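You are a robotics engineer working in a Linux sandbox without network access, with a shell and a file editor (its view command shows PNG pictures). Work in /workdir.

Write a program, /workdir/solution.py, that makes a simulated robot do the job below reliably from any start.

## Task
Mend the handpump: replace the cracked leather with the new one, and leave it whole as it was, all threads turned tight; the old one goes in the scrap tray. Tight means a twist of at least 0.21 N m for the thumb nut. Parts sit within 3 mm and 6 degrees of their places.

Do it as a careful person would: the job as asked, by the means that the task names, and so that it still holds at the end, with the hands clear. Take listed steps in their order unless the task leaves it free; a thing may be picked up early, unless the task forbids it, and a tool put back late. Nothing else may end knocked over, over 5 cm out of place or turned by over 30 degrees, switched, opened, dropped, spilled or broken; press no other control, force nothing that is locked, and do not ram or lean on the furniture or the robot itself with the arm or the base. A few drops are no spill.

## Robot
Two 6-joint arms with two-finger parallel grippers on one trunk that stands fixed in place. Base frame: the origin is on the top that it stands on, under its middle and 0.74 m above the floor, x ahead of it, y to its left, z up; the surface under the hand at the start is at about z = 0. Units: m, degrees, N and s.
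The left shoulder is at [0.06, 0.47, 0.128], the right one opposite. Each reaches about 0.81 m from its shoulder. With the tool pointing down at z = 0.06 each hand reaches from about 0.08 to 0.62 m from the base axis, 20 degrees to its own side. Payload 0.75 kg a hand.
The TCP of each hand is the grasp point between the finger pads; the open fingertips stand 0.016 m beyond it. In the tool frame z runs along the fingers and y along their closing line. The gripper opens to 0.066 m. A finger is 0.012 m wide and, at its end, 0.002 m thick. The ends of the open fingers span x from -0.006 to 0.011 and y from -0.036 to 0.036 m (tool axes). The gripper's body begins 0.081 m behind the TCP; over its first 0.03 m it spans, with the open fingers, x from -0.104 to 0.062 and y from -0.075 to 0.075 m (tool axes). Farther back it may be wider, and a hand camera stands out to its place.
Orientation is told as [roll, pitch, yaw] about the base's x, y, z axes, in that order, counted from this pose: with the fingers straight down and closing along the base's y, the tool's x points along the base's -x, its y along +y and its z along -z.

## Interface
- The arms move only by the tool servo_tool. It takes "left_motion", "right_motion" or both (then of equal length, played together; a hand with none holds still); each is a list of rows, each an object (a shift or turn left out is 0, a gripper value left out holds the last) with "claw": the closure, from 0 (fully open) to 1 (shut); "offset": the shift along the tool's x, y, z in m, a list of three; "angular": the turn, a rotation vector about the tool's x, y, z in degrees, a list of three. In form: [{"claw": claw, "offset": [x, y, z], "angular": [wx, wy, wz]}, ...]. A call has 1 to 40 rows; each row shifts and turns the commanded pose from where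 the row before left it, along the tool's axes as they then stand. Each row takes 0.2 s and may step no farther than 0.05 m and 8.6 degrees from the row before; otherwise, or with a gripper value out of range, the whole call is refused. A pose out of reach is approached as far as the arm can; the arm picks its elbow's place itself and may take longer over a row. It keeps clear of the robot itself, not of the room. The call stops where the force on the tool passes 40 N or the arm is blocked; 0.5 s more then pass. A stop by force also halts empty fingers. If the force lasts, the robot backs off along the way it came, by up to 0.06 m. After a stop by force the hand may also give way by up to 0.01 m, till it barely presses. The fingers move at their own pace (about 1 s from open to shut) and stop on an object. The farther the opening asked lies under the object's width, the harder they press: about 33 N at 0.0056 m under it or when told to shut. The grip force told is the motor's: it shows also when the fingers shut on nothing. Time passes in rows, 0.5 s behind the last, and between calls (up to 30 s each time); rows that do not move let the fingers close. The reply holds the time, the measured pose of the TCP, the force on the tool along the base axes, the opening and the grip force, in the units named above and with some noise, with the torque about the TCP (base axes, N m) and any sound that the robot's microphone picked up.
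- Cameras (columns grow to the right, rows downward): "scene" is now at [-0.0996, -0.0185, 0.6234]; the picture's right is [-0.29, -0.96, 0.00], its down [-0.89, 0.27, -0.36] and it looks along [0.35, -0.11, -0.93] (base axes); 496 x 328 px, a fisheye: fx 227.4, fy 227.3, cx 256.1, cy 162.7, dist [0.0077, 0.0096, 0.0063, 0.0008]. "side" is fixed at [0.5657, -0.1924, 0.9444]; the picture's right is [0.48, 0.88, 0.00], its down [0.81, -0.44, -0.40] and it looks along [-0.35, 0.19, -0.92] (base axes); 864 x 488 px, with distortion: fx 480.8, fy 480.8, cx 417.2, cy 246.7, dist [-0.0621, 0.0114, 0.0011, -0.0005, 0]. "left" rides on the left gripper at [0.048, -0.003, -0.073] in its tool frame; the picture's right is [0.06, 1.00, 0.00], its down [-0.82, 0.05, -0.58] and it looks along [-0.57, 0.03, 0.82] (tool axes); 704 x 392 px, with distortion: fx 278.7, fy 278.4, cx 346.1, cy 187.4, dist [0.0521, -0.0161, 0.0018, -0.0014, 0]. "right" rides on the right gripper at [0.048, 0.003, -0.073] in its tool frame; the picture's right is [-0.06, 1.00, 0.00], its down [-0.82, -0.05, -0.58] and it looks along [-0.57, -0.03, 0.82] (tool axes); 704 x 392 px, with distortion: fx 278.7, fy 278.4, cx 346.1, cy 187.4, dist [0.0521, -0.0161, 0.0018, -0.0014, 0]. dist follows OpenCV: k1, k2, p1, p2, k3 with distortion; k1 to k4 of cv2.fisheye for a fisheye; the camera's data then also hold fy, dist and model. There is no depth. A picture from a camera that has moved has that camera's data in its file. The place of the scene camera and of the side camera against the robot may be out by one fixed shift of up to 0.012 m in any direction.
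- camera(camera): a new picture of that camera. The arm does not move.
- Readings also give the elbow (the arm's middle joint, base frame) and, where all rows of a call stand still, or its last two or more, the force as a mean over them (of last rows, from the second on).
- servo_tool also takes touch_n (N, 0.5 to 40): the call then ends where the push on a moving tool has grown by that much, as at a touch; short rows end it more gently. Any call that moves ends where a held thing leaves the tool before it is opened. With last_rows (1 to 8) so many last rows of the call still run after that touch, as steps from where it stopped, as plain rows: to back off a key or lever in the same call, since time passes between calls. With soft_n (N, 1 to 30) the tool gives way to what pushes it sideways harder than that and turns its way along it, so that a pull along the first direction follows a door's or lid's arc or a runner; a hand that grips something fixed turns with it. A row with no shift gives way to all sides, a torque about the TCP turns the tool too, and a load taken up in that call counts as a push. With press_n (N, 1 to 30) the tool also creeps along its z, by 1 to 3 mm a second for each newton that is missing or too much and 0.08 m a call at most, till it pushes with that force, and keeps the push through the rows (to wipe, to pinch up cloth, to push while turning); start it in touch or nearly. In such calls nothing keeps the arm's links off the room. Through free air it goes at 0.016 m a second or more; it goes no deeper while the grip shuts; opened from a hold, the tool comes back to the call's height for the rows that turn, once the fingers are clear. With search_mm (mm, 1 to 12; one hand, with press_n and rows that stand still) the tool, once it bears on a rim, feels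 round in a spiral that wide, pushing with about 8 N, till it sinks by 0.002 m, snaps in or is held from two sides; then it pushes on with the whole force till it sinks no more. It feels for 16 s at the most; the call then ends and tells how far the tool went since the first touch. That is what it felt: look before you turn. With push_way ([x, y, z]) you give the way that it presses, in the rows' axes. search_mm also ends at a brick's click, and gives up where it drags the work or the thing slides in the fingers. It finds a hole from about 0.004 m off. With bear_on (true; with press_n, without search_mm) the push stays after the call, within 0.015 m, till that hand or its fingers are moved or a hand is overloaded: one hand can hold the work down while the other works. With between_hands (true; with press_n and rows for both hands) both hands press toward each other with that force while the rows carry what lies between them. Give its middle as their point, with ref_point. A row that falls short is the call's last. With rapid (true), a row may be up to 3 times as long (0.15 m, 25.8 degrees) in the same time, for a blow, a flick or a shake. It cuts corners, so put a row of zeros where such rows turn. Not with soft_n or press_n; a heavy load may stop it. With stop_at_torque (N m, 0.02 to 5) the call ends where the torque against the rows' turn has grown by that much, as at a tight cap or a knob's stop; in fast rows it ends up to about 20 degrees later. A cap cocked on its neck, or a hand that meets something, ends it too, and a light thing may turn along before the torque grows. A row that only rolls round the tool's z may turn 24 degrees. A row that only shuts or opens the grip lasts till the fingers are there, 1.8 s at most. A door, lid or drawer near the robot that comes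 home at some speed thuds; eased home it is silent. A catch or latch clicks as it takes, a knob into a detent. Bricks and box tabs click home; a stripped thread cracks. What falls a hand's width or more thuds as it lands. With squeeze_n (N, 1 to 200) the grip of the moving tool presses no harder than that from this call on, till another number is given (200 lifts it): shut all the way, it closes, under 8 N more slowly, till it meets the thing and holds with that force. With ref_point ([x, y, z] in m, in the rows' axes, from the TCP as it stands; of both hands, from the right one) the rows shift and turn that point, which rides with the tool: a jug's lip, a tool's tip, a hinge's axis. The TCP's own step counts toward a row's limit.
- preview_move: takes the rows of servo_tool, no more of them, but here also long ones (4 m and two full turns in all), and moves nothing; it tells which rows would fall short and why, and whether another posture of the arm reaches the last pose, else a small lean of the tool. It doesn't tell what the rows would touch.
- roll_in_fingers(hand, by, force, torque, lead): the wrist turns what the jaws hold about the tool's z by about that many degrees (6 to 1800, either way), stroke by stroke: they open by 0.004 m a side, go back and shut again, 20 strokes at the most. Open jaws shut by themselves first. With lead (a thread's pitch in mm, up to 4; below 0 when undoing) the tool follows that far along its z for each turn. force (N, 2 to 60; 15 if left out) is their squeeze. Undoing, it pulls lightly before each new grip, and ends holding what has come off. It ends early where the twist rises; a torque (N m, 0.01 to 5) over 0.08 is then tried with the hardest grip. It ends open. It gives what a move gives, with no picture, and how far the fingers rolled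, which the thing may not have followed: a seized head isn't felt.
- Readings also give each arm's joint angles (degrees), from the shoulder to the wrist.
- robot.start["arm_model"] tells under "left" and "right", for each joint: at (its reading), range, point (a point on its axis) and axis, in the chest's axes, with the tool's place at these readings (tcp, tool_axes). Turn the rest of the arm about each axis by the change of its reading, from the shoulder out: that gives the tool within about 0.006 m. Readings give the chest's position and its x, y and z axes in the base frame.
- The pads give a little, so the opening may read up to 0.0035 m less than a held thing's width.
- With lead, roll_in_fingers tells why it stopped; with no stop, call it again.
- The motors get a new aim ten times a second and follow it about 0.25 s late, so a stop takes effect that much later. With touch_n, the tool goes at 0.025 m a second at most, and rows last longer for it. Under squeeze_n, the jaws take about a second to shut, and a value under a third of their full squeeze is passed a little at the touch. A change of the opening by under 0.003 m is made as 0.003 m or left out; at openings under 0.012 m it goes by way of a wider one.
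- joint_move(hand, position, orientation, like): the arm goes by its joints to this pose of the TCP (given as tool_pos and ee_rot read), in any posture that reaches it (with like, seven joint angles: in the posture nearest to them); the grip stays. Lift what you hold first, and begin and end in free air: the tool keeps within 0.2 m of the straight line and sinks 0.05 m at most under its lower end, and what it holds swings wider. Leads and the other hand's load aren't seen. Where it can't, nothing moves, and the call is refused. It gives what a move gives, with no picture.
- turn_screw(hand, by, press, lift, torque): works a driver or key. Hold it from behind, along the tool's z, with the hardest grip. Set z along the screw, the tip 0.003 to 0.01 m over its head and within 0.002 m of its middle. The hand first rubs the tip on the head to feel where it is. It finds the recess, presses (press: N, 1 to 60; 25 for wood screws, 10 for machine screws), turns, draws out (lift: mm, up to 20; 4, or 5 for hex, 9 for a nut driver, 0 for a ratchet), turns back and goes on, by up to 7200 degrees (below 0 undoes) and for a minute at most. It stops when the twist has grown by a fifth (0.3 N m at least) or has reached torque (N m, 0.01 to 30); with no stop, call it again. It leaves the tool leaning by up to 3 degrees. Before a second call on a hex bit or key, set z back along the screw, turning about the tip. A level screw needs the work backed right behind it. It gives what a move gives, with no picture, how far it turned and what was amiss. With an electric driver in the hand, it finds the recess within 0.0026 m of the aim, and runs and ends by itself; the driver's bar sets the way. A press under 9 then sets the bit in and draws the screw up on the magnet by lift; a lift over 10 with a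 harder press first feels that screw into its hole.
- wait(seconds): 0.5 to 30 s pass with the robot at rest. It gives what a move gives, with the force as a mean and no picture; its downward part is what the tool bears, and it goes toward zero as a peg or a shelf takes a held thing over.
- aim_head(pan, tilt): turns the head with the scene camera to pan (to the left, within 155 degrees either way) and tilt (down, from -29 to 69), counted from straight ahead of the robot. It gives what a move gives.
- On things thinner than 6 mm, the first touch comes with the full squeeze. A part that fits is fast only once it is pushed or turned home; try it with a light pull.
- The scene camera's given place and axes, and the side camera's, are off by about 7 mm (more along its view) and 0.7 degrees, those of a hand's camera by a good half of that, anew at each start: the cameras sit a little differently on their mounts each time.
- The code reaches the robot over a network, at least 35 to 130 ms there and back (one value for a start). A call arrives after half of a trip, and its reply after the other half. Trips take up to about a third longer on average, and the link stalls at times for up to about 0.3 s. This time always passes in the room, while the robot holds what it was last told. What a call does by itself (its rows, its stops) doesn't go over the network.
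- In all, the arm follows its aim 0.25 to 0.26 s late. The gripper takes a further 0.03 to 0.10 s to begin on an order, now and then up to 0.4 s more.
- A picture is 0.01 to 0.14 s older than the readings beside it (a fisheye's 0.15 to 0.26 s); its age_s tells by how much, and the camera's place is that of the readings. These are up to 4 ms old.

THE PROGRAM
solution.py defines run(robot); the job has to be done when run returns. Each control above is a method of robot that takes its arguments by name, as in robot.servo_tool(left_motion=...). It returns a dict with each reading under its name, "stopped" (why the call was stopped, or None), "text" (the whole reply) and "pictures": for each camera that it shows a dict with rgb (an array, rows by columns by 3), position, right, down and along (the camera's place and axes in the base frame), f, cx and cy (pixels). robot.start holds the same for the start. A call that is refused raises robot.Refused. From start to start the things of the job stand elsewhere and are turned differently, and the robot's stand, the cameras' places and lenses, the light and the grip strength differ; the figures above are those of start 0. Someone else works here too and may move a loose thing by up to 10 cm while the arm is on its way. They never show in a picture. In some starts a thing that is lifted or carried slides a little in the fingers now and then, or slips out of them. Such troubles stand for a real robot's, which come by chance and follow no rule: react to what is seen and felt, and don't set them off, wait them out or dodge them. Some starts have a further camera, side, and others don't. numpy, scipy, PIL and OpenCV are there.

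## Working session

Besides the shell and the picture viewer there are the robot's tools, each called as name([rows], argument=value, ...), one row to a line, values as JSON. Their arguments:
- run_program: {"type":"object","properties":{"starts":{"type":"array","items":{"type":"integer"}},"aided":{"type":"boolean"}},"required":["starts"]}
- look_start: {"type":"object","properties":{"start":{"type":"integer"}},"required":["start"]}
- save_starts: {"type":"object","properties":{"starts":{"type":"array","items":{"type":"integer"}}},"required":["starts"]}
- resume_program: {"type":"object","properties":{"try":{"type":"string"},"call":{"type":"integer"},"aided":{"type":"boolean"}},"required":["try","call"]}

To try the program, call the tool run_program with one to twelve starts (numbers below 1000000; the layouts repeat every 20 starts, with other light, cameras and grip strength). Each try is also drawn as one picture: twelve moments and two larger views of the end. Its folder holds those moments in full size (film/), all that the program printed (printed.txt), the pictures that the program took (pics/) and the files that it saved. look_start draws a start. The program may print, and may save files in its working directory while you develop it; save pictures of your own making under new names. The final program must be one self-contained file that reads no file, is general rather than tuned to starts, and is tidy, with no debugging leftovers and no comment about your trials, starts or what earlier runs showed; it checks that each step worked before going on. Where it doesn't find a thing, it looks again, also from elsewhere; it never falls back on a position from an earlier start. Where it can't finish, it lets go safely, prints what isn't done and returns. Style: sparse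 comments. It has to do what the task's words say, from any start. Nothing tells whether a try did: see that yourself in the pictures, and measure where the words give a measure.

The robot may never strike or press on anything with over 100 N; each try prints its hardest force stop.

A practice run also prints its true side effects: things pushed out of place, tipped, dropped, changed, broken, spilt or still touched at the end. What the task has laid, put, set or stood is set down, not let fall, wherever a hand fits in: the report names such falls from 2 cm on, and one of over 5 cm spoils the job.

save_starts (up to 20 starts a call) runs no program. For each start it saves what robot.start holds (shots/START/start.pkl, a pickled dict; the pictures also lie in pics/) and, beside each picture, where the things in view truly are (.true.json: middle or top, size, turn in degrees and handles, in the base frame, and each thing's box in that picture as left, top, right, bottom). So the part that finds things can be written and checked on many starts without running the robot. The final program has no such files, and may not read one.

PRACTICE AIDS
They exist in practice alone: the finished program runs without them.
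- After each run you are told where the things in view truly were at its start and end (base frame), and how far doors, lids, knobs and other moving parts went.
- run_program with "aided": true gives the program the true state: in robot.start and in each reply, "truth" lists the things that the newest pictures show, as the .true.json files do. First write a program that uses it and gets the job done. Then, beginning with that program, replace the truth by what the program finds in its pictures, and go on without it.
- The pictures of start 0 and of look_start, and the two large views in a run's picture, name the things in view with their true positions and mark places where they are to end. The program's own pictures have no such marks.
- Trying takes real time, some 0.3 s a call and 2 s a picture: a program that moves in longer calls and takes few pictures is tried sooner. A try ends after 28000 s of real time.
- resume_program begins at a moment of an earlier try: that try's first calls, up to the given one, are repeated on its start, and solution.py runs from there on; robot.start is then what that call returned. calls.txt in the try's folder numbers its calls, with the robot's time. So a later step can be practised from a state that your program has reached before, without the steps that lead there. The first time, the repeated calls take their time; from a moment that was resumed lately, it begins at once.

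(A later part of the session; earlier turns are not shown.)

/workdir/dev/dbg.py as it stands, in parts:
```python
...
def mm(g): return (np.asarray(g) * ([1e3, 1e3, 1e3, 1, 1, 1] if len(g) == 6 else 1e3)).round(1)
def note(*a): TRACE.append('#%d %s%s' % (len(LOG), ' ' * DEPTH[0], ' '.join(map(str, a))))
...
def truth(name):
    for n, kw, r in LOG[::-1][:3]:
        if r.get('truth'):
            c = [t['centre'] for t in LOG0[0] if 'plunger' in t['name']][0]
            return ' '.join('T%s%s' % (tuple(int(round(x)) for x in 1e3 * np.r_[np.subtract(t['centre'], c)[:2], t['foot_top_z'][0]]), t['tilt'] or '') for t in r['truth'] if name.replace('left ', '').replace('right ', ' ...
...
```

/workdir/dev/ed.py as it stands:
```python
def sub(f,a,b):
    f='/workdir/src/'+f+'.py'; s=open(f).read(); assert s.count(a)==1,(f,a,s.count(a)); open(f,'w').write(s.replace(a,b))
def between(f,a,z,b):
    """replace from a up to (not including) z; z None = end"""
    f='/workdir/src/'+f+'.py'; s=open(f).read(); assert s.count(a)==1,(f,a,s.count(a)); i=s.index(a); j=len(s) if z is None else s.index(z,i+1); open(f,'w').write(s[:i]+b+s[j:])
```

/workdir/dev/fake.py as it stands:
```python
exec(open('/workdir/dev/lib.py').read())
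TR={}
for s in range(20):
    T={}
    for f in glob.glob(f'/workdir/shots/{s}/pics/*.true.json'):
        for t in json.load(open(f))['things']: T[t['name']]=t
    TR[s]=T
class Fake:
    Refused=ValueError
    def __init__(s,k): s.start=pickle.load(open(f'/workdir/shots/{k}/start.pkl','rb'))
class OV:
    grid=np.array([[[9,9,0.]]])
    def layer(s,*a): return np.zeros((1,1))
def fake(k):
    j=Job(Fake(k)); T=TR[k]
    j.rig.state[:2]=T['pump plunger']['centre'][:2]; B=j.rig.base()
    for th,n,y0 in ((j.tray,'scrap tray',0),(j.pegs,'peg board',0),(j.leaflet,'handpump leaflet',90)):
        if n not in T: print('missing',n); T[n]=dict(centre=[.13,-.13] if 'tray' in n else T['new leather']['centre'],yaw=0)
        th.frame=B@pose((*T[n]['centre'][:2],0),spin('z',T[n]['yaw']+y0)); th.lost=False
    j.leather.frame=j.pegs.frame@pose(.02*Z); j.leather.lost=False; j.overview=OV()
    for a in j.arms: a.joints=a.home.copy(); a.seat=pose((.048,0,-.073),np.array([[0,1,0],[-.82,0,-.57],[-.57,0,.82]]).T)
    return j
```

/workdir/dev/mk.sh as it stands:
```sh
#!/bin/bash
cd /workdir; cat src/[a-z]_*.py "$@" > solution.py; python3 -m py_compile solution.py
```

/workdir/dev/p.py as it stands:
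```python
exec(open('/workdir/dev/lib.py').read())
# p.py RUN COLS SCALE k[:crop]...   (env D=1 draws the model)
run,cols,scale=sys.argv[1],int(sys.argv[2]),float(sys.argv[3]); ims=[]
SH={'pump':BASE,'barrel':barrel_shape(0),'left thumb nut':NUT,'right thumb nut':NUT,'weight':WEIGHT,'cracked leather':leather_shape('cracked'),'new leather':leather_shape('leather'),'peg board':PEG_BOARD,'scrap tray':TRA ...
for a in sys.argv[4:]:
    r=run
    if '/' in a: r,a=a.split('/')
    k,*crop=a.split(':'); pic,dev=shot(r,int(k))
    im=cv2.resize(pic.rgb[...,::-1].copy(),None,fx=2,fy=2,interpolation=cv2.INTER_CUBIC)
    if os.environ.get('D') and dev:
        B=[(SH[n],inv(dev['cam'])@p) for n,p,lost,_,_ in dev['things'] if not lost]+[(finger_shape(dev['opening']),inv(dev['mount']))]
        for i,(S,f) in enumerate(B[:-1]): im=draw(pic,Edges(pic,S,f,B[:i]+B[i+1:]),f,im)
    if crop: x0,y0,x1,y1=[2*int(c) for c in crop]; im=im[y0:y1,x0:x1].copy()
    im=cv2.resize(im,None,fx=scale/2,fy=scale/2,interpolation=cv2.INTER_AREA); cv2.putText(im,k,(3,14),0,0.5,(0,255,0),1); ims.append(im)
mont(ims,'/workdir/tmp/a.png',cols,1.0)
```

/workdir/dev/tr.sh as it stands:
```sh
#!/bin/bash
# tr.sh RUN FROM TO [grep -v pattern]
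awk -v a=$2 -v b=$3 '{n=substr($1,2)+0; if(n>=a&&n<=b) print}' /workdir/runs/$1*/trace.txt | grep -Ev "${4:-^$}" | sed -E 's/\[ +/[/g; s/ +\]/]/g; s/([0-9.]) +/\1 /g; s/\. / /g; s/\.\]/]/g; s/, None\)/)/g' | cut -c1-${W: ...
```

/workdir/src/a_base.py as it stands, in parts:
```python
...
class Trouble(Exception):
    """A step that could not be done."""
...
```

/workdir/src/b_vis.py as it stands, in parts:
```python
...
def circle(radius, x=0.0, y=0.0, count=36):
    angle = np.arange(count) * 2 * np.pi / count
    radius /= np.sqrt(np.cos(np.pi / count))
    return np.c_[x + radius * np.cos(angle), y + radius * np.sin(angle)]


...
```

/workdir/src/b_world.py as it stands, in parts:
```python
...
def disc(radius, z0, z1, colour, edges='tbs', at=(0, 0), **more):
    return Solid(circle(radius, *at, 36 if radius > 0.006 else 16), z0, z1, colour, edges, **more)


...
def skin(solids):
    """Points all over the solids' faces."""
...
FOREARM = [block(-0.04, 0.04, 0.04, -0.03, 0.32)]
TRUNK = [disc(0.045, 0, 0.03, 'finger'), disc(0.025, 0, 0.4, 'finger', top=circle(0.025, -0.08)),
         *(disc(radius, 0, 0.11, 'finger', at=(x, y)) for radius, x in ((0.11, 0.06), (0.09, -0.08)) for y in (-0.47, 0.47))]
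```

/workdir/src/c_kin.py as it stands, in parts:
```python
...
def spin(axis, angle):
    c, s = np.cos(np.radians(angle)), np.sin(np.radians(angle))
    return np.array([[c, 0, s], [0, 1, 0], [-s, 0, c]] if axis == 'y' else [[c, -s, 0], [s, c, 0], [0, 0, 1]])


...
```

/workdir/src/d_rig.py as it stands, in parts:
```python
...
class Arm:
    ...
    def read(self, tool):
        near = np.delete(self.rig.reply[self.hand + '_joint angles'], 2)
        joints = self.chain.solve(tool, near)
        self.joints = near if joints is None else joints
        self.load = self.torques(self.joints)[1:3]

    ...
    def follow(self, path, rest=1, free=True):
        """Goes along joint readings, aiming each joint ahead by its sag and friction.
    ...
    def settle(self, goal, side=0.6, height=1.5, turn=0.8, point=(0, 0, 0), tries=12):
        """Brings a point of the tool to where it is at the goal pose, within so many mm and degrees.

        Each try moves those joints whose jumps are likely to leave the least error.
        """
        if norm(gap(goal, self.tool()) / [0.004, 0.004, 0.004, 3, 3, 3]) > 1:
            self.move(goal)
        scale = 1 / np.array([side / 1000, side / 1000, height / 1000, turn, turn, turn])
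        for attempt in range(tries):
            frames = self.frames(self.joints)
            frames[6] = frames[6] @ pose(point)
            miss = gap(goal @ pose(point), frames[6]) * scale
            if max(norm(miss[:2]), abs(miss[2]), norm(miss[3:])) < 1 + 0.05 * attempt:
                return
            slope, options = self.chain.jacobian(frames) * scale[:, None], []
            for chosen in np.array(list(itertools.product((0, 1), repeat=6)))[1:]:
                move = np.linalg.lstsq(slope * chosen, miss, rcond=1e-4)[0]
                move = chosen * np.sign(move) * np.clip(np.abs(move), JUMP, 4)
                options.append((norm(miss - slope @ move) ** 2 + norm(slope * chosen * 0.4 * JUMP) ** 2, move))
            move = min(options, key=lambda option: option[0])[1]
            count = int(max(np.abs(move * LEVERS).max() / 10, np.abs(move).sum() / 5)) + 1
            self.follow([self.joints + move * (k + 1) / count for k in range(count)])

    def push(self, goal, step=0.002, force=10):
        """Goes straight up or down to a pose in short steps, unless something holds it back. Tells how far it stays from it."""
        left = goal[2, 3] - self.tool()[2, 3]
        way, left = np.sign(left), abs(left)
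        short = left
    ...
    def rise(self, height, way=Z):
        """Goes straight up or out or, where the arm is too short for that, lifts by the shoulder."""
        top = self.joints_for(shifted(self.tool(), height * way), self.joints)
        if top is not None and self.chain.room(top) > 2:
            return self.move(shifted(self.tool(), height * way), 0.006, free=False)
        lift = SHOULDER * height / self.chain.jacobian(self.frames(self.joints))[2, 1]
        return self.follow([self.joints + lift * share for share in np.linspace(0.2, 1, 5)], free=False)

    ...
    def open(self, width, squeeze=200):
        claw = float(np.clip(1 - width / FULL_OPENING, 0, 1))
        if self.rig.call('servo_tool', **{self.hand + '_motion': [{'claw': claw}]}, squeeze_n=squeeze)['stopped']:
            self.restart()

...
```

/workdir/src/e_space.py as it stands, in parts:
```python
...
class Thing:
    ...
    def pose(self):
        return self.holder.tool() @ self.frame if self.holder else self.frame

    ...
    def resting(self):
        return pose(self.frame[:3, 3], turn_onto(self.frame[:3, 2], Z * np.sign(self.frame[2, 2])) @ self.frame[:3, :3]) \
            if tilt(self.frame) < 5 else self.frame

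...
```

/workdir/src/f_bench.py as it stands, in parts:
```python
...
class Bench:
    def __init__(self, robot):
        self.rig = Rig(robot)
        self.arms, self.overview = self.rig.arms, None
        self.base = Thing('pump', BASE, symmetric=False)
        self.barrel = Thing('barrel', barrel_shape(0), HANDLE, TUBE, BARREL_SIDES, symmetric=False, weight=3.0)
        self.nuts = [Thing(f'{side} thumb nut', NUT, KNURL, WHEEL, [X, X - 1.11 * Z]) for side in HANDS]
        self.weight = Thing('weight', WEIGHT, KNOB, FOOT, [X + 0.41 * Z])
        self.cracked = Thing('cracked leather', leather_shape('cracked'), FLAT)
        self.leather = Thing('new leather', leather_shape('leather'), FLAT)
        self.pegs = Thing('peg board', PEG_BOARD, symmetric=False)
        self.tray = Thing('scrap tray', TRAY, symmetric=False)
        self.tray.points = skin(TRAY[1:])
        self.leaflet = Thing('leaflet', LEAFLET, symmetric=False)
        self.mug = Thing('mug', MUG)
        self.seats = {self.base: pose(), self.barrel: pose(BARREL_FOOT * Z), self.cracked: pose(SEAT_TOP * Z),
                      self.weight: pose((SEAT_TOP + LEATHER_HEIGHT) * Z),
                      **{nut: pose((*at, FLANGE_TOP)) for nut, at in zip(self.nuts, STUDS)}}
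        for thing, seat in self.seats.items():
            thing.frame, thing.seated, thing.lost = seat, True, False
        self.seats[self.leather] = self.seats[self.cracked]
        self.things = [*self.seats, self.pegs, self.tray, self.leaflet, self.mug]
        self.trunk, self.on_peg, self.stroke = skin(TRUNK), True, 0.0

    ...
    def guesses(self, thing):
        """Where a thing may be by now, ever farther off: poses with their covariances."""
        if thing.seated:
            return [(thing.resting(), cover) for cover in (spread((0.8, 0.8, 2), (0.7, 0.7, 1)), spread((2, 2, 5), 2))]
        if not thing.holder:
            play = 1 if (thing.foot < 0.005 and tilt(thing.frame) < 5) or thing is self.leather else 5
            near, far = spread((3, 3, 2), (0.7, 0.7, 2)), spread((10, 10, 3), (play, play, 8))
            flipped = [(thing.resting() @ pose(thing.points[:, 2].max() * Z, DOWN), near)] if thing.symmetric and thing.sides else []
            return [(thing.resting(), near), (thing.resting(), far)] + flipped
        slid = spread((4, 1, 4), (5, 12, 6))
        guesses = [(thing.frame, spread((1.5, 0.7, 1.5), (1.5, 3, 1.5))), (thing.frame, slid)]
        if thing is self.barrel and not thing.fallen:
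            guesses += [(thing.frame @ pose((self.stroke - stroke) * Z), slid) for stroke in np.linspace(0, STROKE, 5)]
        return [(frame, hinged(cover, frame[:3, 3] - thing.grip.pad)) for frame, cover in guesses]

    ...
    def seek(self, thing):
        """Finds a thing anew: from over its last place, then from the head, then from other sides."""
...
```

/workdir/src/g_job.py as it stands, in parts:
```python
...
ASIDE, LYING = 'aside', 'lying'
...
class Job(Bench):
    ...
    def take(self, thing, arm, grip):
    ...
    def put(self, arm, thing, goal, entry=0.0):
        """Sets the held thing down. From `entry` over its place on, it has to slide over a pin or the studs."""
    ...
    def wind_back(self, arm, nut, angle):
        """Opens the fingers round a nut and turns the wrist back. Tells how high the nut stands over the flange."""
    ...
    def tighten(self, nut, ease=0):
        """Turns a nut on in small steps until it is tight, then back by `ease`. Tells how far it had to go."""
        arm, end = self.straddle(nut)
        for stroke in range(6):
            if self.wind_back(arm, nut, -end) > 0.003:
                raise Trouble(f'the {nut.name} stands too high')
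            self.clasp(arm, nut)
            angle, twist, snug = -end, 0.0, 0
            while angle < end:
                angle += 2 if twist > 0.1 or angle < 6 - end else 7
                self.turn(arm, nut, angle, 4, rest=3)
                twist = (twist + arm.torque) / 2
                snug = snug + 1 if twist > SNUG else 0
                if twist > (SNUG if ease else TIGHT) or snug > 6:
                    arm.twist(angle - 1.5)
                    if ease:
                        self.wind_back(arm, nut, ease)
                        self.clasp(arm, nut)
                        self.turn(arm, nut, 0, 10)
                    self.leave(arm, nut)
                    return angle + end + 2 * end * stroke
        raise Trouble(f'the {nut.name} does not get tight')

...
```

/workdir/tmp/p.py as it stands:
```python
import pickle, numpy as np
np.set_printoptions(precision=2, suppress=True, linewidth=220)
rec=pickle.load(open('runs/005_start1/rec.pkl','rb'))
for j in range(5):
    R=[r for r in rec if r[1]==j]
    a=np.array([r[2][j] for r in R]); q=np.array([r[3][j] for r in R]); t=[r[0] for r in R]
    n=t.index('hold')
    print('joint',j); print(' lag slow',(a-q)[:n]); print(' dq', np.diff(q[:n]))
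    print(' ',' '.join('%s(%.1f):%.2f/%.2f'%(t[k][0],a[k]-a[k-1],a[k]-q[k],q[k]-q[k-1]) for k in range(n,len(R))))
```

```bash
cd /workdir && cat > tmp/e1.py <<'E'
exec(open('/workdir/dev/ed.py').read())
sub('f_bench',"return [(thing.resting(), near), (thing.resting(), far)] + flipped","return [(thing.resting(), near), *flipped, (thing.resting(), far)]")
sub('g_job',"""            if self.wind_back(arm, nut, -end) > 0.003:
                raise Trouble(f'the {nut.name} stands too high')""","""            if abs(self.wind_back(arm, nut, -end)) > 0.003:
                raise Trouble(f'the {nut.name} does not sit on the flange as it should')""")
sub('d_rig',"""            self.follow([self.joints + move * (k + 1) / count for k in range(count)])

    def push""","""            self.follow([self.joints + move * (k + 1) / count for k in range(count)])
            if self.force > 22:
                self.rise(0.02)
                raise Trouble(f'the {self.hand} hand met something')

    def push""")
sub('b_world',"""TRUNK = [disc(0.045, 0, 0.03, 'finger'), disc(0.025, 0, 0.4, 'finger', top=circle(0.025, -0.08)),
         *(disc(radius, 0, 0.11, 'finger', at=(x, y)) for radius, x in ((0.11, 0.06), (0.09, -0.08)) for y in (-0.47, 0.47))]""",
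"""MAST, MAST_MARGIN = (disc(radius, 0, 0.4, 'finger', top=circle(radius, -0.08)) for radius in (0.025, 0.04))
TRUNK = [disc(0.045, 0, 0.03, 'finger'), MAST,
         *(disc(radius, 0, 0.11, 'finger', at=(x, y)) for radius, x in ((0.11, 0.06), (0.09, -0.08)) for y in (-0.47, 0.47))]""")
sub('f_bench',"skin(TRUNK), True","skin(TRUNK + [MAST_MARGIN]), True")
E
python3 tmp/e1.py && dev/mk.sh && (python3 dev/t3.py 0 1 2 3 4 5 6 7 8 9 > tmp/t3a.txt 2>&1 & python3 dev/t3.py 10 11 12 13 14 15 16 17 18 19 > tmp/t3b.txt 2>&1; wait); cat tmp/t3a.txt tmp/t3b.txt | sed -E 's/ r[0-9],[0-9] c[0-9]+//g; s/ @[-0-9.,]+//g'
```

```text
 0 [0, inf] [8, 2]|leL0 20/17|riR14 20/16|baL14 21/15|weL0 16/16|crR10 7/18|neR25 19/10|weL0 21/16|baL14 21/21|leL0 21/20|riR14 21/20 40s max 5
 1 [0, inf] [0, 1]|leL0 20/17|riL0 20/16|baL0 21/14|weL0 16/18|crR10 6/18|neL10 16/13|weL0 21/16|baL0 21/21|leL0 21/20|riL0 21/20 53s max 5
 2 [0, 28] [0, 0]|leL0 20/17|riL0 20/16|baL0 21/14|weL0 16/15|crR10 10/18|neL0 17/14|weL0 21/16|baL0 21/21|leL0 21/20|riL0 21/20 58s max 5
missing scrap tray
 3 [0, inf] [0, 1]|leL0 20/17|riL0 20/16|baL0 21/14|weL0 16/18|crL10 13/15|neL29 16/14|weL0 21/16|baL0 21/21|leL0 21/20|riL0 21/20 55s max 4
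 4 [0, 20] [0, 0]|leL0 20/17|riR4 20/17|baL0 20/13|weL0 16/18|crR4 13/18|neR4 20/13|weL0 21/16|baL0 21/20|leL0 21/20|riR4 21/20 47s max 5
 5 [0, 28] [0, 0]|leL0 20/17|riL0 20/16|baL0 21/13|weL0 16/15|crR10 10/18|neL4 15/14|weL0 21/16|baL0 21/21|leL0 21/20|riL0 21/20 68s max 6
 6 [0, inf] [8, 2]|leL0 20/17|riR14 20/16|baL14 21/15|weL0 16/16|crR10 7/18|neR25 19/10|weL0 21/16|baL14 21/21|leL0 21/20|riR14 21/20 50s max 5
 7 [0, inf] [0, 1]|leL0 20/17|riL0 20/16|baL0 21/14|weL0 16/18|crR10 6/17|neL0 17/14|weL0 21/16|baL0 21/21|leL0 21/20|riL0 21/20 59s max 6
 8 [0, inf] [0, 1]|leL0 20/17|riL0 20/16|baL0 21/14|weL0 16/18|crR10 6/18|neL4 16/14|weL0 21/16|baL0 21/21|leL0 21/20|riL0 21/20 59s max 6
 9 [0, 25] [0, 0]|leL0 20/16|riL0 20/15|baL0 21/12|weL5 17/15|crR4 10/18|neL0 17/14|weL5 20/17|baL0 21/21|leL0 21/20|riL0 21/20 82s max 6
10 [0, 24] [2, 0]|leL0 20/17|riR10 20/17|baL10 21/16|weL0 16/16|crR4 10/19|neR4 20/10|weL0 21/16|baL10 21/21|leL0 21/20|riR10 21/20 42s max 5
11 [0, 28] [0, 0]|leL0 20/17|riL0 20/16|baL0 21/14|weL5 17/15|crR10 10/19|neR10 19/10|weL5 20/17|baL0 21/21|leL0 21/20|riL0 21/20 63s max 5
12 [0, 8] [8, 0]|leL0 20/17|riR0 20/17|baL9 21/15|weR0 17/15|crR0 14/19|neR0 20/14|weR0 21/17|baL9 21/21|leL0 21/20|riR0 21/20 48s max 4
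13 [0, 13] [13, 0]|leL0 20/17|riR0 20/17|baL14 20/16|weR0 16/16|crR0 13/19|neR0 20/13|weR0 21/16|baL14 21/20|leL0 21/20|riR0 21/20 46s max 5
14 [0, 28] [0, 0]|leL0 20/17|riL0 20/16|baL0 21/13|weL0 16/15|crR10 10/18|neL4 16/14|weL0 21/16|baL0 21/21|leL0 21/20|riL0 21/20 65s max 5
missing peg board
15 [0, 25] [0, 0]|leL0 20/17|riL0 20/15|baL0 21/12|weL0 16/15|crR4 10/18|neL0 18/14|weL0 21/16|baL0 21/21|leL0 21/20|riL0 21/20 72s max 5
16 [0, inf] [0, 1]|leL0 20/17|riL0 20/16|baL0 21/14|weL0 16/18|crR10 6/18|neL0 17/14|weL0 21/16|baL0 21/21|leL0 21/20|riL0 21/20 61s max 5
17 [0, inf] [0, 1]|leL0 20/17|riL0 20/16|baL0 21/14|weL0 16/18|crR10 6/18|neL4 17/14|weL0 21/16|baL0 21/21|leL0 21/20|riL0 21/20 58s max 6
18 [0, 16] [0, 0]|leL0 20/17|riR0 20/14|baL0 21/14|weL0 16/15|crR4 14/19|neR0 20/13|weL0 21/16|baL0 21/21|leL0 21/20|riR0 21/20 57s max 5
19 [0, 8] [8, 0]|leL0 20/17|riR0 20/17|baL9 21/15|weL0 16/16|crR0 14/19|neR0 20/14|weL0 21/16|baL9 21/21|leL0 21/20|riR0 21/20 56s max 5
```

```bash
cd /workdir && cat > dev/upset.py <<'E'

# ======== dev only: lays things on their side or head, then has them righted
def upset(self, thing, leans):
    own = thing.recoveries
    for lean in leans:
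        try:
            if thing.lost: self.seek(thing)
            thing.recoveries = lambda: [(0, spin('y', lean))]
            found = self.plan(thing, LYING)
            if not found: print('no plan to upset', thing.name, lean); break
            self.take(thing, *found[:2]); self.put(thing.holder, thing, LYING)
        except Trouble as e:
            print('upset failed', thing.name, e)
            thing.recoveries = own
            if thing.holder: thing.bound_for = LYING if thing.fallen else ASIDE; return
            break
        finally: thing.recoveries = own
        note('UPSET', thing.name, lean, truth(thing.name))
    thing.lost = True
    thing.frame = pose((*thing.frame[:2, 3] + 0.02, 0))
_arrived = Job.arrived
def arrived(self, thing, goal): return _arrived(self, thing, goal) and not (goal is ASIDE and thing.symmetric and thing.fallen)
Job.arrived = arrived
_found = Bench.found
def found(self, thing, frame):
    _found(self, thing, frame); note('found', thing.name, mm(frame[:3, 3]), 'tilt %.0f' % np.degrees(np.arccos(np.clip(frame[2, 2], -1, 1))), 'seated' * thing.seated, truth(thing.name))
Bench.found = found
_steps = Job.steps
def steps(self):
    s = _steps(self); odd = int(abs(self.rig.reply['right_tool_pos'][0]) * 1e4) % 2
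    plan = ((95,), (95, 155), (100,)) if odd else ((95, 155), (60,), (100, 170))
    print('upsets', plan)
    extra = [x for t, p in zip((*self.nuts, self.weight), plan) for x in (('upset', upset, self, t, p), ('right it', self.carry, t, ASIDE))]
    return s[:6] + extra + s[8:9]
Job.steps = steps
E
dev/mk.sh dev/dbg.py dev/upset.py
```

```text
(no output)
```

run_program(starts=[160,161,162,163,164,169,172,173], aided=true)

```text
start 160: the program ran to its end; ended at 1719 s after 928 calls; force stops 0; side effects: none; picture: runs/038_start160/film.png
truly, at the start (base frame, m): new leather middle [0.441, -0.169, 0.023], turned -101.0 degrees; pump barrel middle [0.354, 0.05, 0.09], turned -90.0 degrees; thumb nut middle [0.375, 0.114, 0.15], turned -90.0 degrees; thumb nut middle [0.375, -0.014, 0.15], turned -90.0 degrees; lift pump scrap top [0.31, -0.283, 0.004], turned -85.0 degrees; pump plunger middle [0.375, 0.05, 0.117], slid to -0.0 (shut 0.0, open 0.04); scrap tray middle [0.31, -0.283, 0.013], turned -85.0 degrees; peg board middle [0.441, -0.169, 0.012], turned -101.0 degrees; handpump leaflet middle [0.622, -0.105, 0.133], turned -94.0 degrees
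truly, at the end (base frame, m): new leather middle [0.441, -0.169, 0.023], turned -101.0 degrees; valve weight middle [0.375, 0.049, 0.059], turned 88.0 degrees; pump barrel middle [0.386, 0.302, 0.06], turned -90.0 degrees; thumb nut middle [0.197, 0.125, 0.008], turned -49.0 degrees; thumb nut middle [0.31, -0.087, 0.008], turned 16.0 degrees; cracked leather middle [0.375, 0.05, 0.045], turned -90.0 degrees; lift pump scrap top [0.31, -0.283, 0.004], turned -85.0 degrees; pump plunger middle [0.407, 0.302, 0.088], slid to 0.0006 (shut 0.0, open 0.04); scrap tray middle [0.31, -0.283, 0.013], turned -85.0 degrees
truly, parts that move: pump plunger slides from 0 (shut) to 40 (open) mm: -0 at the start, -0 to 0.7 on the way, 0.6 at the end
upsets ((95, 155), (60,), (100, 170))
upset failed right thumb nut the right thumb nut is not seen where it should be
The pump is mended.
calls 928 pictures 139 cpu 226

start 161: the program ran to its end; ended at 1507 s after 827 calls; force stops 0; side effects: none; picture: runs/038_start161/film.png
truly, at the start (base frame, m): new leather middle [0.278, -0.088, 0.023], turned -93.0 degrees; pump barrel middle [0.254, 0.1, 0.09], turned -90.0 degrees; thumb nut middle [0.275, 0.164, 0.15], turned -90.0 degrees; thumb nut middle [0.275, 0.036, 0.15], turned -90.0 degrees; lift pump scrap top [0.145, -0.215, 0.004], turned -68.0 degrees; pump plunger middle [0.275, 0.1, 0.117], slid to -0.0 (shut 0.0, open 0.04); handpump leaflet middle [0.452, -0.259, 0.133], turned -97.0 degrees; peg board middle [0.278, -0.088, 0.012], turned -93.0 degrees; scrap tray middle [0.145, -0.215, 0.013], turned -68.0 degrees
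truly, at the end (base frame, m): new leather middle [0.278, -0.088, 0.023], turned -93.0 degrees; valve weight middle [0.275, 0.1, 0.059], turned 128.0 degrees; pump barrel middle [0.427, 0.418, 0.06], turned -90.0 degrees; thumb nut middle [0.122, 0.199, 0.008], turned 98.0 degrees; thumb nut middle [0.384, 0.164, 0.008], turned -1.0 degrees; cracked leather middle [0.275, 0.1, 0.045], turned -90.0 degrees; lift pump scrap top [0.145, -0.215, 0.004], turned -69.0 degrees; pump plunger middle [0.448, 0.418, 0.088], slid to 0.0005 (shut 0.0, open 0.04); handpump leaflet middle [0.452, -0.259, 0.133], turned -97.0 degrees; scrap tray middle [0.145, -0.215, 0.013], turned -69.0 degrees
truly, parts that move: pump plunger slides from 0 (shut) to 40 (open) mm: -0 at the start, -0 to 0.6 on the way, 0.5 at the end
upsets ((95, 155), (60,), (100, 170))
Trying again: the left thumb nut slipped out of the fingers
The pump is mended.
calls 827 pictures 130 cpu 200

start 162: the program ran to its end; ended at 1221 s after 689 calls; force stops 0; side effects: none; picture: runs/038_start162/film.png
truly, at the start (base frame, m): new leather middle [0.212, -0.077, 0.023], turned -121.0 degrees; pump barrel middle [0.204, 0.1, 0.09], turned -90.0 degrees; thumb nut middle [0.225, 0.164, 0.15], turned -90.0 degrees; thumb nut middle [0.225, 0.036, 0.15], turned -90.0 degrees; lift pump scrap top [0.222, -0.252, 0.004], turned -96.0 degrees; pump plunger middle [0.225, 0.1, 0.117], slid to -0.0 (shut 0.0, open 0.04); handpump leaflet middle [0.44, -0.199, 0.133], turned -104.0 degrees; scrap tray middle [0.222, -0.252, 0.013], turned -96.0 degrees; peg board middle [0.212, -0.077, 0.012], turned -121.0 degrees
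truly, at the end (base frame, m): 
truly, parts that move: pump plunger slides from 0 (shut) to 40 (open) mm: -0 at the start, -0 to 0.7 on the way, 0 at the end
upsets ((95,), (95, 155), (100,))
Trying again: the right thumb nut has moved
The pump is mended.
calls 689 pictures 110 cpu 167

start 163: the program ran to its end; ended at 1348 s after 768 calls; force stops 0; side effects: none; picture: runs/038_start163/film.png
truly, at the start (base frame, m): new leather middle [0.253, -0.145, 0.023], turned -70.0 degrees; pump barrel middle [0.254, 0.1, 0.09], turned -90.0 degrees; thumb nut middle [0.275, 0.164, 0.15], turned -90.0 degrees; thumb nut middle [0.275, 0.036, 0.15], turned -90.0 degrees; lift pump scrap top [0.128, -0.118, 0.004], turned -74.0 degrees; pump plunger middle [0.275, 0.1, 0.117], slid to -0.0 (shut 0.0, open 0.04); handpump leaflet middle [0.513, -0.139, 0.133], turned -102.0 degrees
truly, at the end (base frame, m): new leather middle [0.253, -0.145, 0.023], turned -70.0 degrees; valve weight middle [0.275, 0.099, 0.059], turned 105.0 degrees; pump barrel middle [0.425, 0.433, 0.06], turned -90.0 degrees; thumb nut middle [0.464, 0.33, 0.008], turned -1.0 degrees; thumb nut middle [0.298, 0.285, 0.008], turned -11.0 degrees; cracked leather middle [0.275, 0.1, 0.045], turned -90.0 degrees; lift pump scrap top [0.128, -0.118, 0.004], turned -74.0 degrees; pump plunger middle [0.447, 0.433, 0.088], slid to 0.0004 (shut 0.0, open 0.04); peg board middle [0.253, -0.145, 0.012], turned -70.0 degrees
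truly, parts that move: pump plunger slides from 0 (shut) to 40 (open) mm: -0 at the start, -0 to 0.6 on the way, 0.4 at the end
upsets ((95,), (95, 155), (100,))
upset failed left thumb nut the left thumb nut is not seen where it should be
The pump is mended.
calls 768 pictures 119 cpu 192

start 164: the program ran to its end; ended at 1554 s after 850 calls; force stops 0; side effects: none; picture: runs/038_start164/film.png
truly, at the start (base frame, m): new leather middle [0.307, -0.149, 0.023], turned -91.0 degrees; pump barrel middle [0.254, 0.05, 0.09], turned -90.0 degrees; thumb nut middle [0.275, 0.114, 0.15], turned -90.0 degrees; thumb nut middle [0.275, -0.014, 0.15], turned -90.0 degrees; lift pump scrap top [0.234, -0.282, 0.004], turned -83.0 degrees; pump plunger middle [0.275, 0.05, 0.117], slid to -0.0 (shut 0.0, open 0.04); peg board middle [0.307, -0.149, 0.012], turned -91.0 degrees; handpump leaflet middle [0.486, -0.3, 0.133], turned -80.0 degrees; scrap tray middle [0.234, -0.282, 0.013], turned -83.0 degrees
truly, at the end (base frame, m): new leather middle [0.307, -0.149, 0.023], turned -91.0 degrees; valve weight middle [0.274, 0.05, 0.059], turned 18.0 degrees; pump barrel middle [0.424, 0.377, 0.06], turned -90.0 degrees; thumb nut middle [0.197, -0.146, 0.008], turned 88.0 degrees; thumb nut middle [0.2, 0.234, 0.008], turned 112.0 degrees; cracked leather middle [0.275, 0.05, 0.045], turned -90.0 degrees; lift pump scrap top [0.234, -0.282, 0.004], turned -83.0 degrees; pump plunger middle [0.445, 0.377, 0.088], slid to 0.0005 (shut 0.0, open 0.04); scrap tray middle [0.234, -0.282, 0.013], turned -83.0 degrees; handpump leaflet middle [0.486, -0.3, 0.133], turned -80.0 degrees; peg board middle [0.307, -0.149, 0.012], turned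 -91.0 degrees
truly, parts that move: pump plunger slides from 0 (shut) to 40 (open) mm: -0 at the start, -0 to 0.7 on the way, 0.5 at the end
upsets ((95, 155), (60,), (100, 170))
The pump is mended.
calls 850 pictures 139 cpu 206

start 169: the program ran to its end; ended at 980 s after 544 calls; force stops 0; side effects: none; picture: runs/038_start169/film.png
truly, at the start (base frame, m): new leather middle [0.246, -0.068, 0.023], turned -68.0 degrees; pump barrel middle [0.154, 0.1, 0.09], turned -90.0 degrees; thumb nut middle [0.175, 0.164, 0.15], turned -90.0 degrees; thumb nut middle [0.175, 0.036, 0.15], turned -90.0 degrees; lift pump scrap top [0.214, -0.237, 0.004], turned -125.0 degrees; pump plunger middle [0.175, 0.1, 0.117], slid to -0.0 (shut 0.0, open 0.04); handpump leaflet middle [0.409, -0.058, 0.133], turned -92.0 degrees; peg board middle [0.246, -0.068, 0.012], turned -68.0 degrees; scrap tray middle [0.214, -0.237, 0.013], turned -125.0 degrees
truly, at the end (base frame, m): new leather middle [0.246, -0.068, 0.023], turned -68.0 degrees; valve weight middle [0.175, 0.1, 0.059], turned -127.0 degrees; pump barrel middle [0.37, 0.373, 0.06], turned -90.0 degrees; thumb nut middle [0.255, 0.509, 0.008], turned -168.0 degrees; thumb nut middle [0.152, -0.127, 0.008], turned -149.0 degrees; cracked leather middle [0.175, 0.1, 0.045], turned -90.0 degrees; lift pump scrap top [0.214, -0.237, 0.004], turned -125.0 degrees; pump plunger middle [0.391, 0.373, 0.088], slid to 0.0006 (shut 0.0, open 0.04); scrap tray middle [0.214, -0.237, 0.013], turned -125.0 degrees; enamel mug middle [0.469, 0.657, 0.043], turned 110.0 degrees
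truly, parts that move: pump plunger slides from 0 (shut) to 40 (open) mm: -0 at the start, -0 to 0.7 on the way, 0.6 at the end
upsets ((95, 155), (60,), (100, 170))
upset failed left thumb nut the left thumb nut slipped out of the fingers
Trying again: the left thumb nut has moved
no plan to upset weight 100
The pump is mended.
calls 544 pictures 86 cpu 148

start 172: the program ran to its end; ended at 1587 s after 852 calls; force stops 0; side effects: none; picture: runs/038_start172/film.png
truly, at the start (base frame, m): new leather middle [0.303, -0.173, 0.023], turned -83.0 degrees; pump barrel middle [0.254, 0.0, 0.09], turned -90.0 degrees; thumb nut middle [0.275, 0.064, 0.15], turned -90.0 degrees; thumb nut middle [0.275, -0.064, 0.15], turned -90.0 degrees; lift pump scrap top [0.261, -0.32, 0.004], turned -113.0 degrees; pump plunger middle [0.275, 0.0, 0.117], slid to -0.0 (shut 0.0, open 0.04); peg board middle [0.303, -0.173, 0.012], turned -83.0 degrees; handpump leaflet middle [0.507, -0.144, 0.133], turned -98.0 degrees; scrap tray middle [0.261, -0.32, 0.013], turned -113.0 degrees
truly, at the end (base frame, m): new leather middle [0.303, -0.173, 0.023], turned -83.0 degrees; valve weight middle [0.275, -0.001, 0.059], turned -82.0 degrees; pump barrel middle [0.359, 0.241, 0.06], turned -90.0 degrees; thumb nut middle [0.11, 0.102, 0.008], turned 42.0 degrees; thumb nut middle [0.209, 0.199, 0.008], turned 15.0 degrees; cracked leather middle [0.274, -0.001, 0.045], turned -90.0 degrees; lift pump scrap top [0.261, -0.32, 0.004], turned -113.0 degrees; scrap tray middle [0.261, -0.32, 0.013], turned -113.0 degrees; pump plunger middle [0.381, 0.241, 0.088], slid to 0.0006 (shut 0.0, open 0.04); peg board middle [0.303, -0.173, 0.012],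 turned -83.0 degrees; handpump leaflet middle [0.507, -0.144, 0.133], turned -98.0 degrees
truly, parts that move: pump plunger slides from 0 (shut) to 40 (open) mm: -0 at the start, -0 to 0.7 on the way, 0.6 at the end
upsets ((95,), (95, 155), (100,))
The pump is mended.
calls 852 pictures 134 cpu 231

start 173: the program ran to its end; ended at 1560 s after 821 calls; force stops 0; side effects: none; picture: runs/038_start173/film.png
truly, at the start (base frame, m): new leather middle [0.3, -0.222, 0.023], turned -108.0 degrees; pump barrel middle [0.304, 0.0, 0.09], turned -90.0 degrees; thumb nut middle [0.325, 0.064, 0.15], turned -90.0 degrees; thumb nut middle [0.325, -0.064, 0.15], turned -90.0 degrees; lift pump scrap top [0.327, -0.378, 0.004], turned -111.0 degrees; handpump leaflet middle [0.526, -0.296, 0.133], turned -91.0 degrees; peg board middle [0.3, -0.222, 0.012], turned -108.0 degrees; scrap tray middle [0.327, -0.378, 0.013], turned -111.0 degrees; pump plunger middle [0.325, 0.0, 0.117], slid to -0.0 (shut 0.0, open 0.04); enamel mug middle [0.619, 0.557, 0.043], turned 110.0 degrees
truly, at the end (base frame, m): new leather middle [0.3, -0.222, 0.023], turned -108.0 degrees; valve weight middle [0.325, 0.0, 0.059], turned 64.0 degrees; pump barrel middle [0.364, 0.257, 0.06], turned -90.0 degrees; thumb nut middle [0.153, 0.146, 0.008], turned -11.0 degrees; thumb nut middle [0.231, 0.179, 0.008], turned 105.0 degrees; cracked leather middle [0.325, -0.001, 0.045], turned -90.0 degrees; lift pump scrap top [0.327, -0.378, 0.004], turned -111.0 degrees; pump plunger middle [0.386, 0.256, 0.088], slid to 0.0005 (shut 0.0, open 0.04); scrap tray middle [0.327, -0.378, 0.013], turned -111.0 degrees; peg board middle [0.3, -0.222, 0.012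], turned -108.0 degrees; handpump leaflet middle [0.526, -0.296, 0.133], turned -91.0 degrees
truly, parts that move: pump plunger slides from 0 (shut) to 40 (open) mm: -0 at the start, -0 to 0.6 on the way, 0.5 at the end
upsets ((95,), (95, 155), (100,))
The pump is mended.
calls 821 pictures 129 cpu 231
```

```bash
cd /workdir; for s in 160 161 162 163 164 169 172 173; do echo "== $s"; grep -E "UPSET|found|TROUBLE" runs/038_start$s/trace.txt | sed -E 's/^(#[0-9]+) +/\1 /; s/thumb nut/nut/; s/found //; s/\[[^]]*\] //; s/T\([^)]*\)([0-9]*)/t\1/g; s/left nut/L/; s/right nut/R/; s/weight/W/; s/tilt //' | awk '{k=$0; sub(/^#[0-9]+ +/,"",k); if(k!=p) printf "%s | ", $0; p=k}' | sed 's/^.*barrel[^|]*|//' | cut -c1-1100; echo; done
```

```text
== 160
 #465 W 0  t | #509 L 95  t90 t | #513 UPSET L 95 t90 t | #549 L 155  t161 t | #554 UPSET L 155 t180 t | #567 L 180  t180 t | #605 L 89  t90 t | #646 L 0  t24 t | #659 TROUBLE the R is not seen where it should be | #673 R 0  t t | #716 W 101  t102 | #720 UPSET W 100 t112 | #765 W 171  t171 | #769 UPSET W 170 t180 | #776 W 180  t180 | #811 W 90  t90 | #856 W 0  t39 | #920 W 0 seated t | 

== 161
 #430 W 0  t | #475 L 95  t94 t | #479 UPSET L 95 t90 t | #515 L 155  t155 t | #520 UPSET L 155 t180 t | #524 L 38  t180 t | #563 R 60  t180 t61 | #568 UPSET R 60 t180 t | #572 R 0  t180 t | #623 W 101  t106 | #627 UPSET W 100 t112 | #676 W 171  t171 | #680 UPSET W 170 t180 | #688 W 180  t180 | #728 W 90  t90 | #770 W 0  t38 | #820 W 0 seated t | 

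== 162
 #384 W 0  t | #431 L 95  t100 t | #436 UPSET L 95 t t | #440 L 0  t t | #480 R 95  t t90 | #484 UPSET R 95 t t90 | #525 R 155  t t169 | #530 UPSET R 155 None | #534 R 180  None | #540 TROUBLE the R has moved | #579 W 100  None | #583 UPSET W 100 None | #587 W 112  None | #626 W 0  None | #682 W 0 seated None | 

== 163
 #394 W 0  t | #407 TROUBLE the L is not seen where it should be | #413 L 0  t t | #453 R 95  t t92 | #457 UPSET R 95 t t90 | #497 R 155  t t156 | #502 UPSET R 155 t t180 | #506 R 180  t t180 | #547 R 90  t t89 | #588 R 0  t t39 | #635 W 100  t103 | #639 UPSET W 100 t112 | #653 W 111  t112 | #693 W 0  t25 | #761 W 0 seated t | 

== 164
 #376 W 0  t | #421 L 95  t91 t | #425 UPSET L 95 t90 t | #469 L 157  t160 t | #474 UPSET L 155 t180 t | #482 L 180  t180 t | #517 L 89  t94 t | #559 L 0  t24 t | #608 R 60  t t58 | #613 UPSET R 60 t t | #617 R 0  t t | #656 W 100  t100 | #660 UPSET W 100 t112 | #699 W 170  t171 | #704 UPSET W 170 None | #710 W 180  None | #745 W 89  t90 | #754 W 112  t112 | #790 W 0  t39 | #843 W 0 seated t | 

== 169
 #379 W 0  t | #411 TROUBLE the L slipped out of the fingers | #425 L 180  t t | #429 TROUBLE the L has moved | #472 R 60  t t57 | #477 UPSET R 60 t t | #481 R 0  t t | #487 W 0  t | #538 W 0 seated t | 

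== 172
 #393 W 0  t | #437 L 95  t88 t | #441 UPSET L 95 t90 t | #454 L 89  t90 t | #490 L 0  t27 t | #533 R 95  t t90 | #537 UPSET R 95 t t90 | #577 R 155  t t155 | #582 UPSET R 155 t t180 | #587 R 180  t t180 | #621 R 89  t t91 | #661 R 0  t t40 | #721 W 101  t114 | #725 UPSET W 100 t112 | #746 W 110  t112 | #788 W 0  t20 | #844 W 0 seated t | 

== 173
 #393 W 0  t | #433 L 95  t94 t | #437 UPSET L 95 t90 t | #441 L 89  t90 t | #475 L 0  t24 t | #520 R 95  t t92 | #524 UPSET R 95 t t90 | #561 R 155  t t159 | #566 UPSET R 155 t t180 | #570 R 180  t t180 | #603 R 90  t t90 | #644 R 0  t t40 | #695 W 101  t102 | #699 UPSET W 100 t112 | #707 W 111  t112 | #748 W 0  t37 | #814 W 0 seated t | 
```

```bash
cd /workdir && W=150 dev/tr.sh 038_start162 534 541 'learn|drive|settle' | tail -8; W=150 dev/tr.sh 038_start161 524 524 'learn|drive|settle' | grep -E "s0.[5-9]|found" | head; W=150 dev/tr.sh 038_start169 425 429 'learn|drive|settle' | grep -E "s0.[5-9]|found" | head -12;  W=150 dev/tr.sh 038_start163 400 407 'learn|drive|settle' | head -12; grep -n "fit right" runs/038_start162/trace.txt | awk -F'[#: ]+' '$2>=534 && $2<=540 {print $2}' | uniq
```

```text
#540 fit right thumb nut s0.62 n58 u0.9 d [0.9 -0.4 1.6 -0 0.1 -0] at [142.7 59.9 17.3] tilt 0.1 
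#540 fit right thumb nut s0.69 n45 u1.1 d [1.8 -0.2 -1.7 0 -0 -0.1] at [143.6 60.1 -2] tilt 0.0 
#540 TROUBLE the right thumb nut has moved
#540 TROUBLE the right thumb nut has moved
#540 carry right thumb nut aside t=938
#540 plan lying ('left', 'lean 45', array([77.1, 412.2,  17]))
#540 take weight left [2.7 -10.2 21.9] t=938
#541 open 0.036 F[-3.8, 1.2, 0.8] T[-0.02, -0.02, 0.0] w35.7 g0
#524 fit left thumb nut s0.52 n17 u0.8 d [-0.5 1.8 -1.8 -4.3 -0.7 -0.9] at [-2 -142.6 11.5] tilt 37.8 T(-153, 99, 0)180 T(149, 79, 0)
#524 found left thumb nut [-2 -142.6 11.5] tilt 38 T(-153, 99, 0)180 T(149, 79, 0)
#425 fit left thumb nut s0.84 n30 u0.4 d [-1 -0.7 -0.5 -0.1 0.2 0.7] at [77.8 402.1 -0.5] tilt 0.2 T(80, 409, 0) T(-54, -197, 0)
#425 fit left thumb nut s0.73 n37 u0.3 d [1.2 -0.1 0.1 0 -0.1 -0.1] at [80.1 402.8 16.1] tilt 0.1 T(80, 409, 0) T(-54, -197, 0)
#425 found left thumb nut [80.1 402.8 16.1] tilt 180 T(80, 409, 0) T(-54, -197, 0)
#429 fit left thumb nut s0.69 n44 u0.7 d [-0.5 0.6 1.3 -0 0.1 0.1] at [79.6 403.5 1.4] tilt 0.1 T(80, 409, 0) T(-54, -197, 0)
#406 fit left thumb nut s0.00 n0 u0.0 d [0 0 0 0 0 0] at [109.5 174.3 -0.5] tilt 0.0 T(189, 230, 0) T(148, 94, 0)
#406 fit left thumb nut s0.00 n0 u0.0 d [0 0 0 0 0 0] at [109.5 174.3 15.5] tilt 0.0 T(189, 230, 0) T(148, 94, 0)
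#406 fit left thumb nut s0.03 n2 u2.2 d [10.4 15.6 3.5 0 -0 -0] at [119.9 190 3.1] tilt 0.0 T(189, 230, 0) T(148, 94, 0)
#407 fit left thumb nut s0.00 n0 u0.0 d [0 0 0 0 0 0] at [109.5 174.3 -0.5] tilt 0.0 T(189, 230, 0) T(148, 94, 0)
#407 fit left thumb nut s0.00 n0 u0.0 d [0 0 0 0 0 0] at [109.5 174.3 15.5] tilt 0.0 T(189, 230, 0) T(148, 94, 0)
#407 fit left thumb nut s0.07 n5 u2.6 d [12.8 17.3 4.4 0 -0 -0] at [122.3 191.7 3.9] tilt 0.1 T(189, 230, 0) T(148, 94, 0)
#407 TROUBLE the left thumb nut is not seen where it should be
#407 carry left thumb nut aside t=657
#407 seek left thumb nut t=657
#407 scan left thumb nut  1 t=657
534
540
```

```bash
cd /workdir && python3 dev/p.py 038_start162 3 1.0 534:150:0:550:280 540:150:0:550:280 038_start161/524:150:0:550:280 038_start169/425:150:0:550:280 038_start169/429:150:0:550:280 038_start161/520:150:0:550:280 2>&1 | tail -3; W=150 dev/tr.sh 038_start161 524 524 'learn|drive|settle' | grep -E "at \[-1[3-7]" | head -8;  W=150 dev/tr.sh 038_start162 534 534 'learn|drive|settle' | grep -E "s0.[5-9]|found" | head -6
```

```text
                                  ~~~~^^^^^^^^^^
  File "<string>", line 53, in shot
IndexError: list index out of range
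#524 fit left thumb nut s0.26 n14 u1.4 d [-6.5 -2.4 0.2 1.7 -2.5 -0.2] at [-13.7 -156.2 13.5] tilt 39.0 T(-153, 99, 0)180 T(149, 79, 0)
#534 fit right thumb nut s0.62 n24 u0.4 d [-0.6 -0.9 -0.3 0 -0 1.9] at [140.7 60.7 -0.3] tilt 0.0 
#534 fit right thumb nut s0.93 n50 u0.4 d [0.4 -1.4 -0.3 -0.1 0 0.5] at [141.8 60.3 15.7] tilt 0.1 
#534 found right thumb nut [141.8 60.3 15.7] tilt 180 None
```

View /workdir/tmp/a.png

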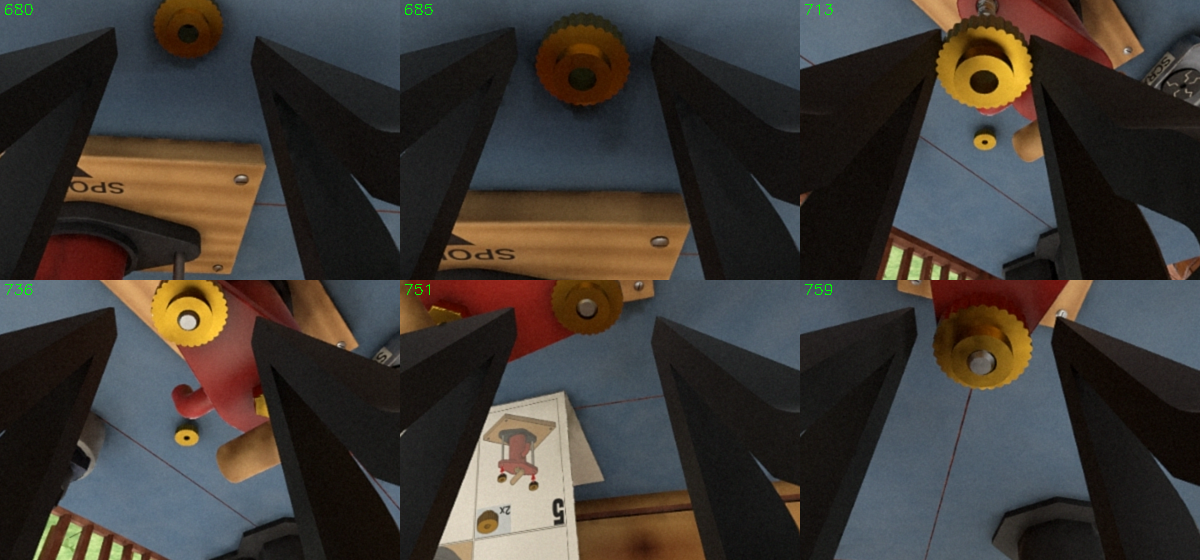

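```bash
cd /workdir && for s in 161 162 169; do ls runs/038_start$s/pics/*.png | wc -l; done; df -h /workdir | tail -1; for a in 038_start162/534 038_start162/540 038_start161/524 038_start169/425 038_start169/429 038_start161/520; do python3 dev/p.py x 1 1 $a 2>&1 | tail -1; done; W=150 dev/tr.sh 038_start161 517 524 'fit' | head -20
```

```text
134
114
90
/dev/vda        252G  6.8G   75G   9% /
IndexError: list index out of range
#518 learn camera s0.78 n44 u0.6 [-0.2 -0.1 -0.3 0 0 -0] 
#519 learn camera s0.56 n32 u1.2 [0.2 0 0.2 -0 -0 -0] 
#520 UPSET left thumb nut 155 T(-153, 99, 0)180 T(149, 79, 0)
#520 carry left thumb nut aside t=882
#520 seek left thumb nut t=882
#520 scan left thumb nut  1 t=882
#522 drive left 2 [-120.8 158.9 176.5] miss [-0.9 1 0.6] q [68 -24 123 -0 79 -32] bias [-0.1 0.12 -0.18 -0.06] drag [0.88 0.38]
#523 open 0.066 F[1.4, -6.2, 0.4] T[-0.09, -0.08, 0.02] w66.1 g0
#524 learn camera s0.59 n180 u0.8 [-0.2 -0.5 0.3 -0 -0 -0] 
#524 found left thumb nut [-2 -142.6 11.5] tilt 38 T(-153, 99, 0)180 T(149, 79, 0)
#524 plan lying ('left', 'lean 20', array([121.3,  75.8,   9.8]))
#524 take right thumb nut left [-4.3 -1.2 20.2] t=890
```

```bash
cd /workdir && python3 dev/p.py x 3 1.0 038_start162/534:150:0:550:280 038_start162/540:150:0:550:280 038_start169/425:150:0:550:280 038_start169/429:150:0:550:280 038_start161/524:150:0:550:280 038_start161/519:150:0:550:280  2>&1 | tail -1
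```

```text
(no output)
```

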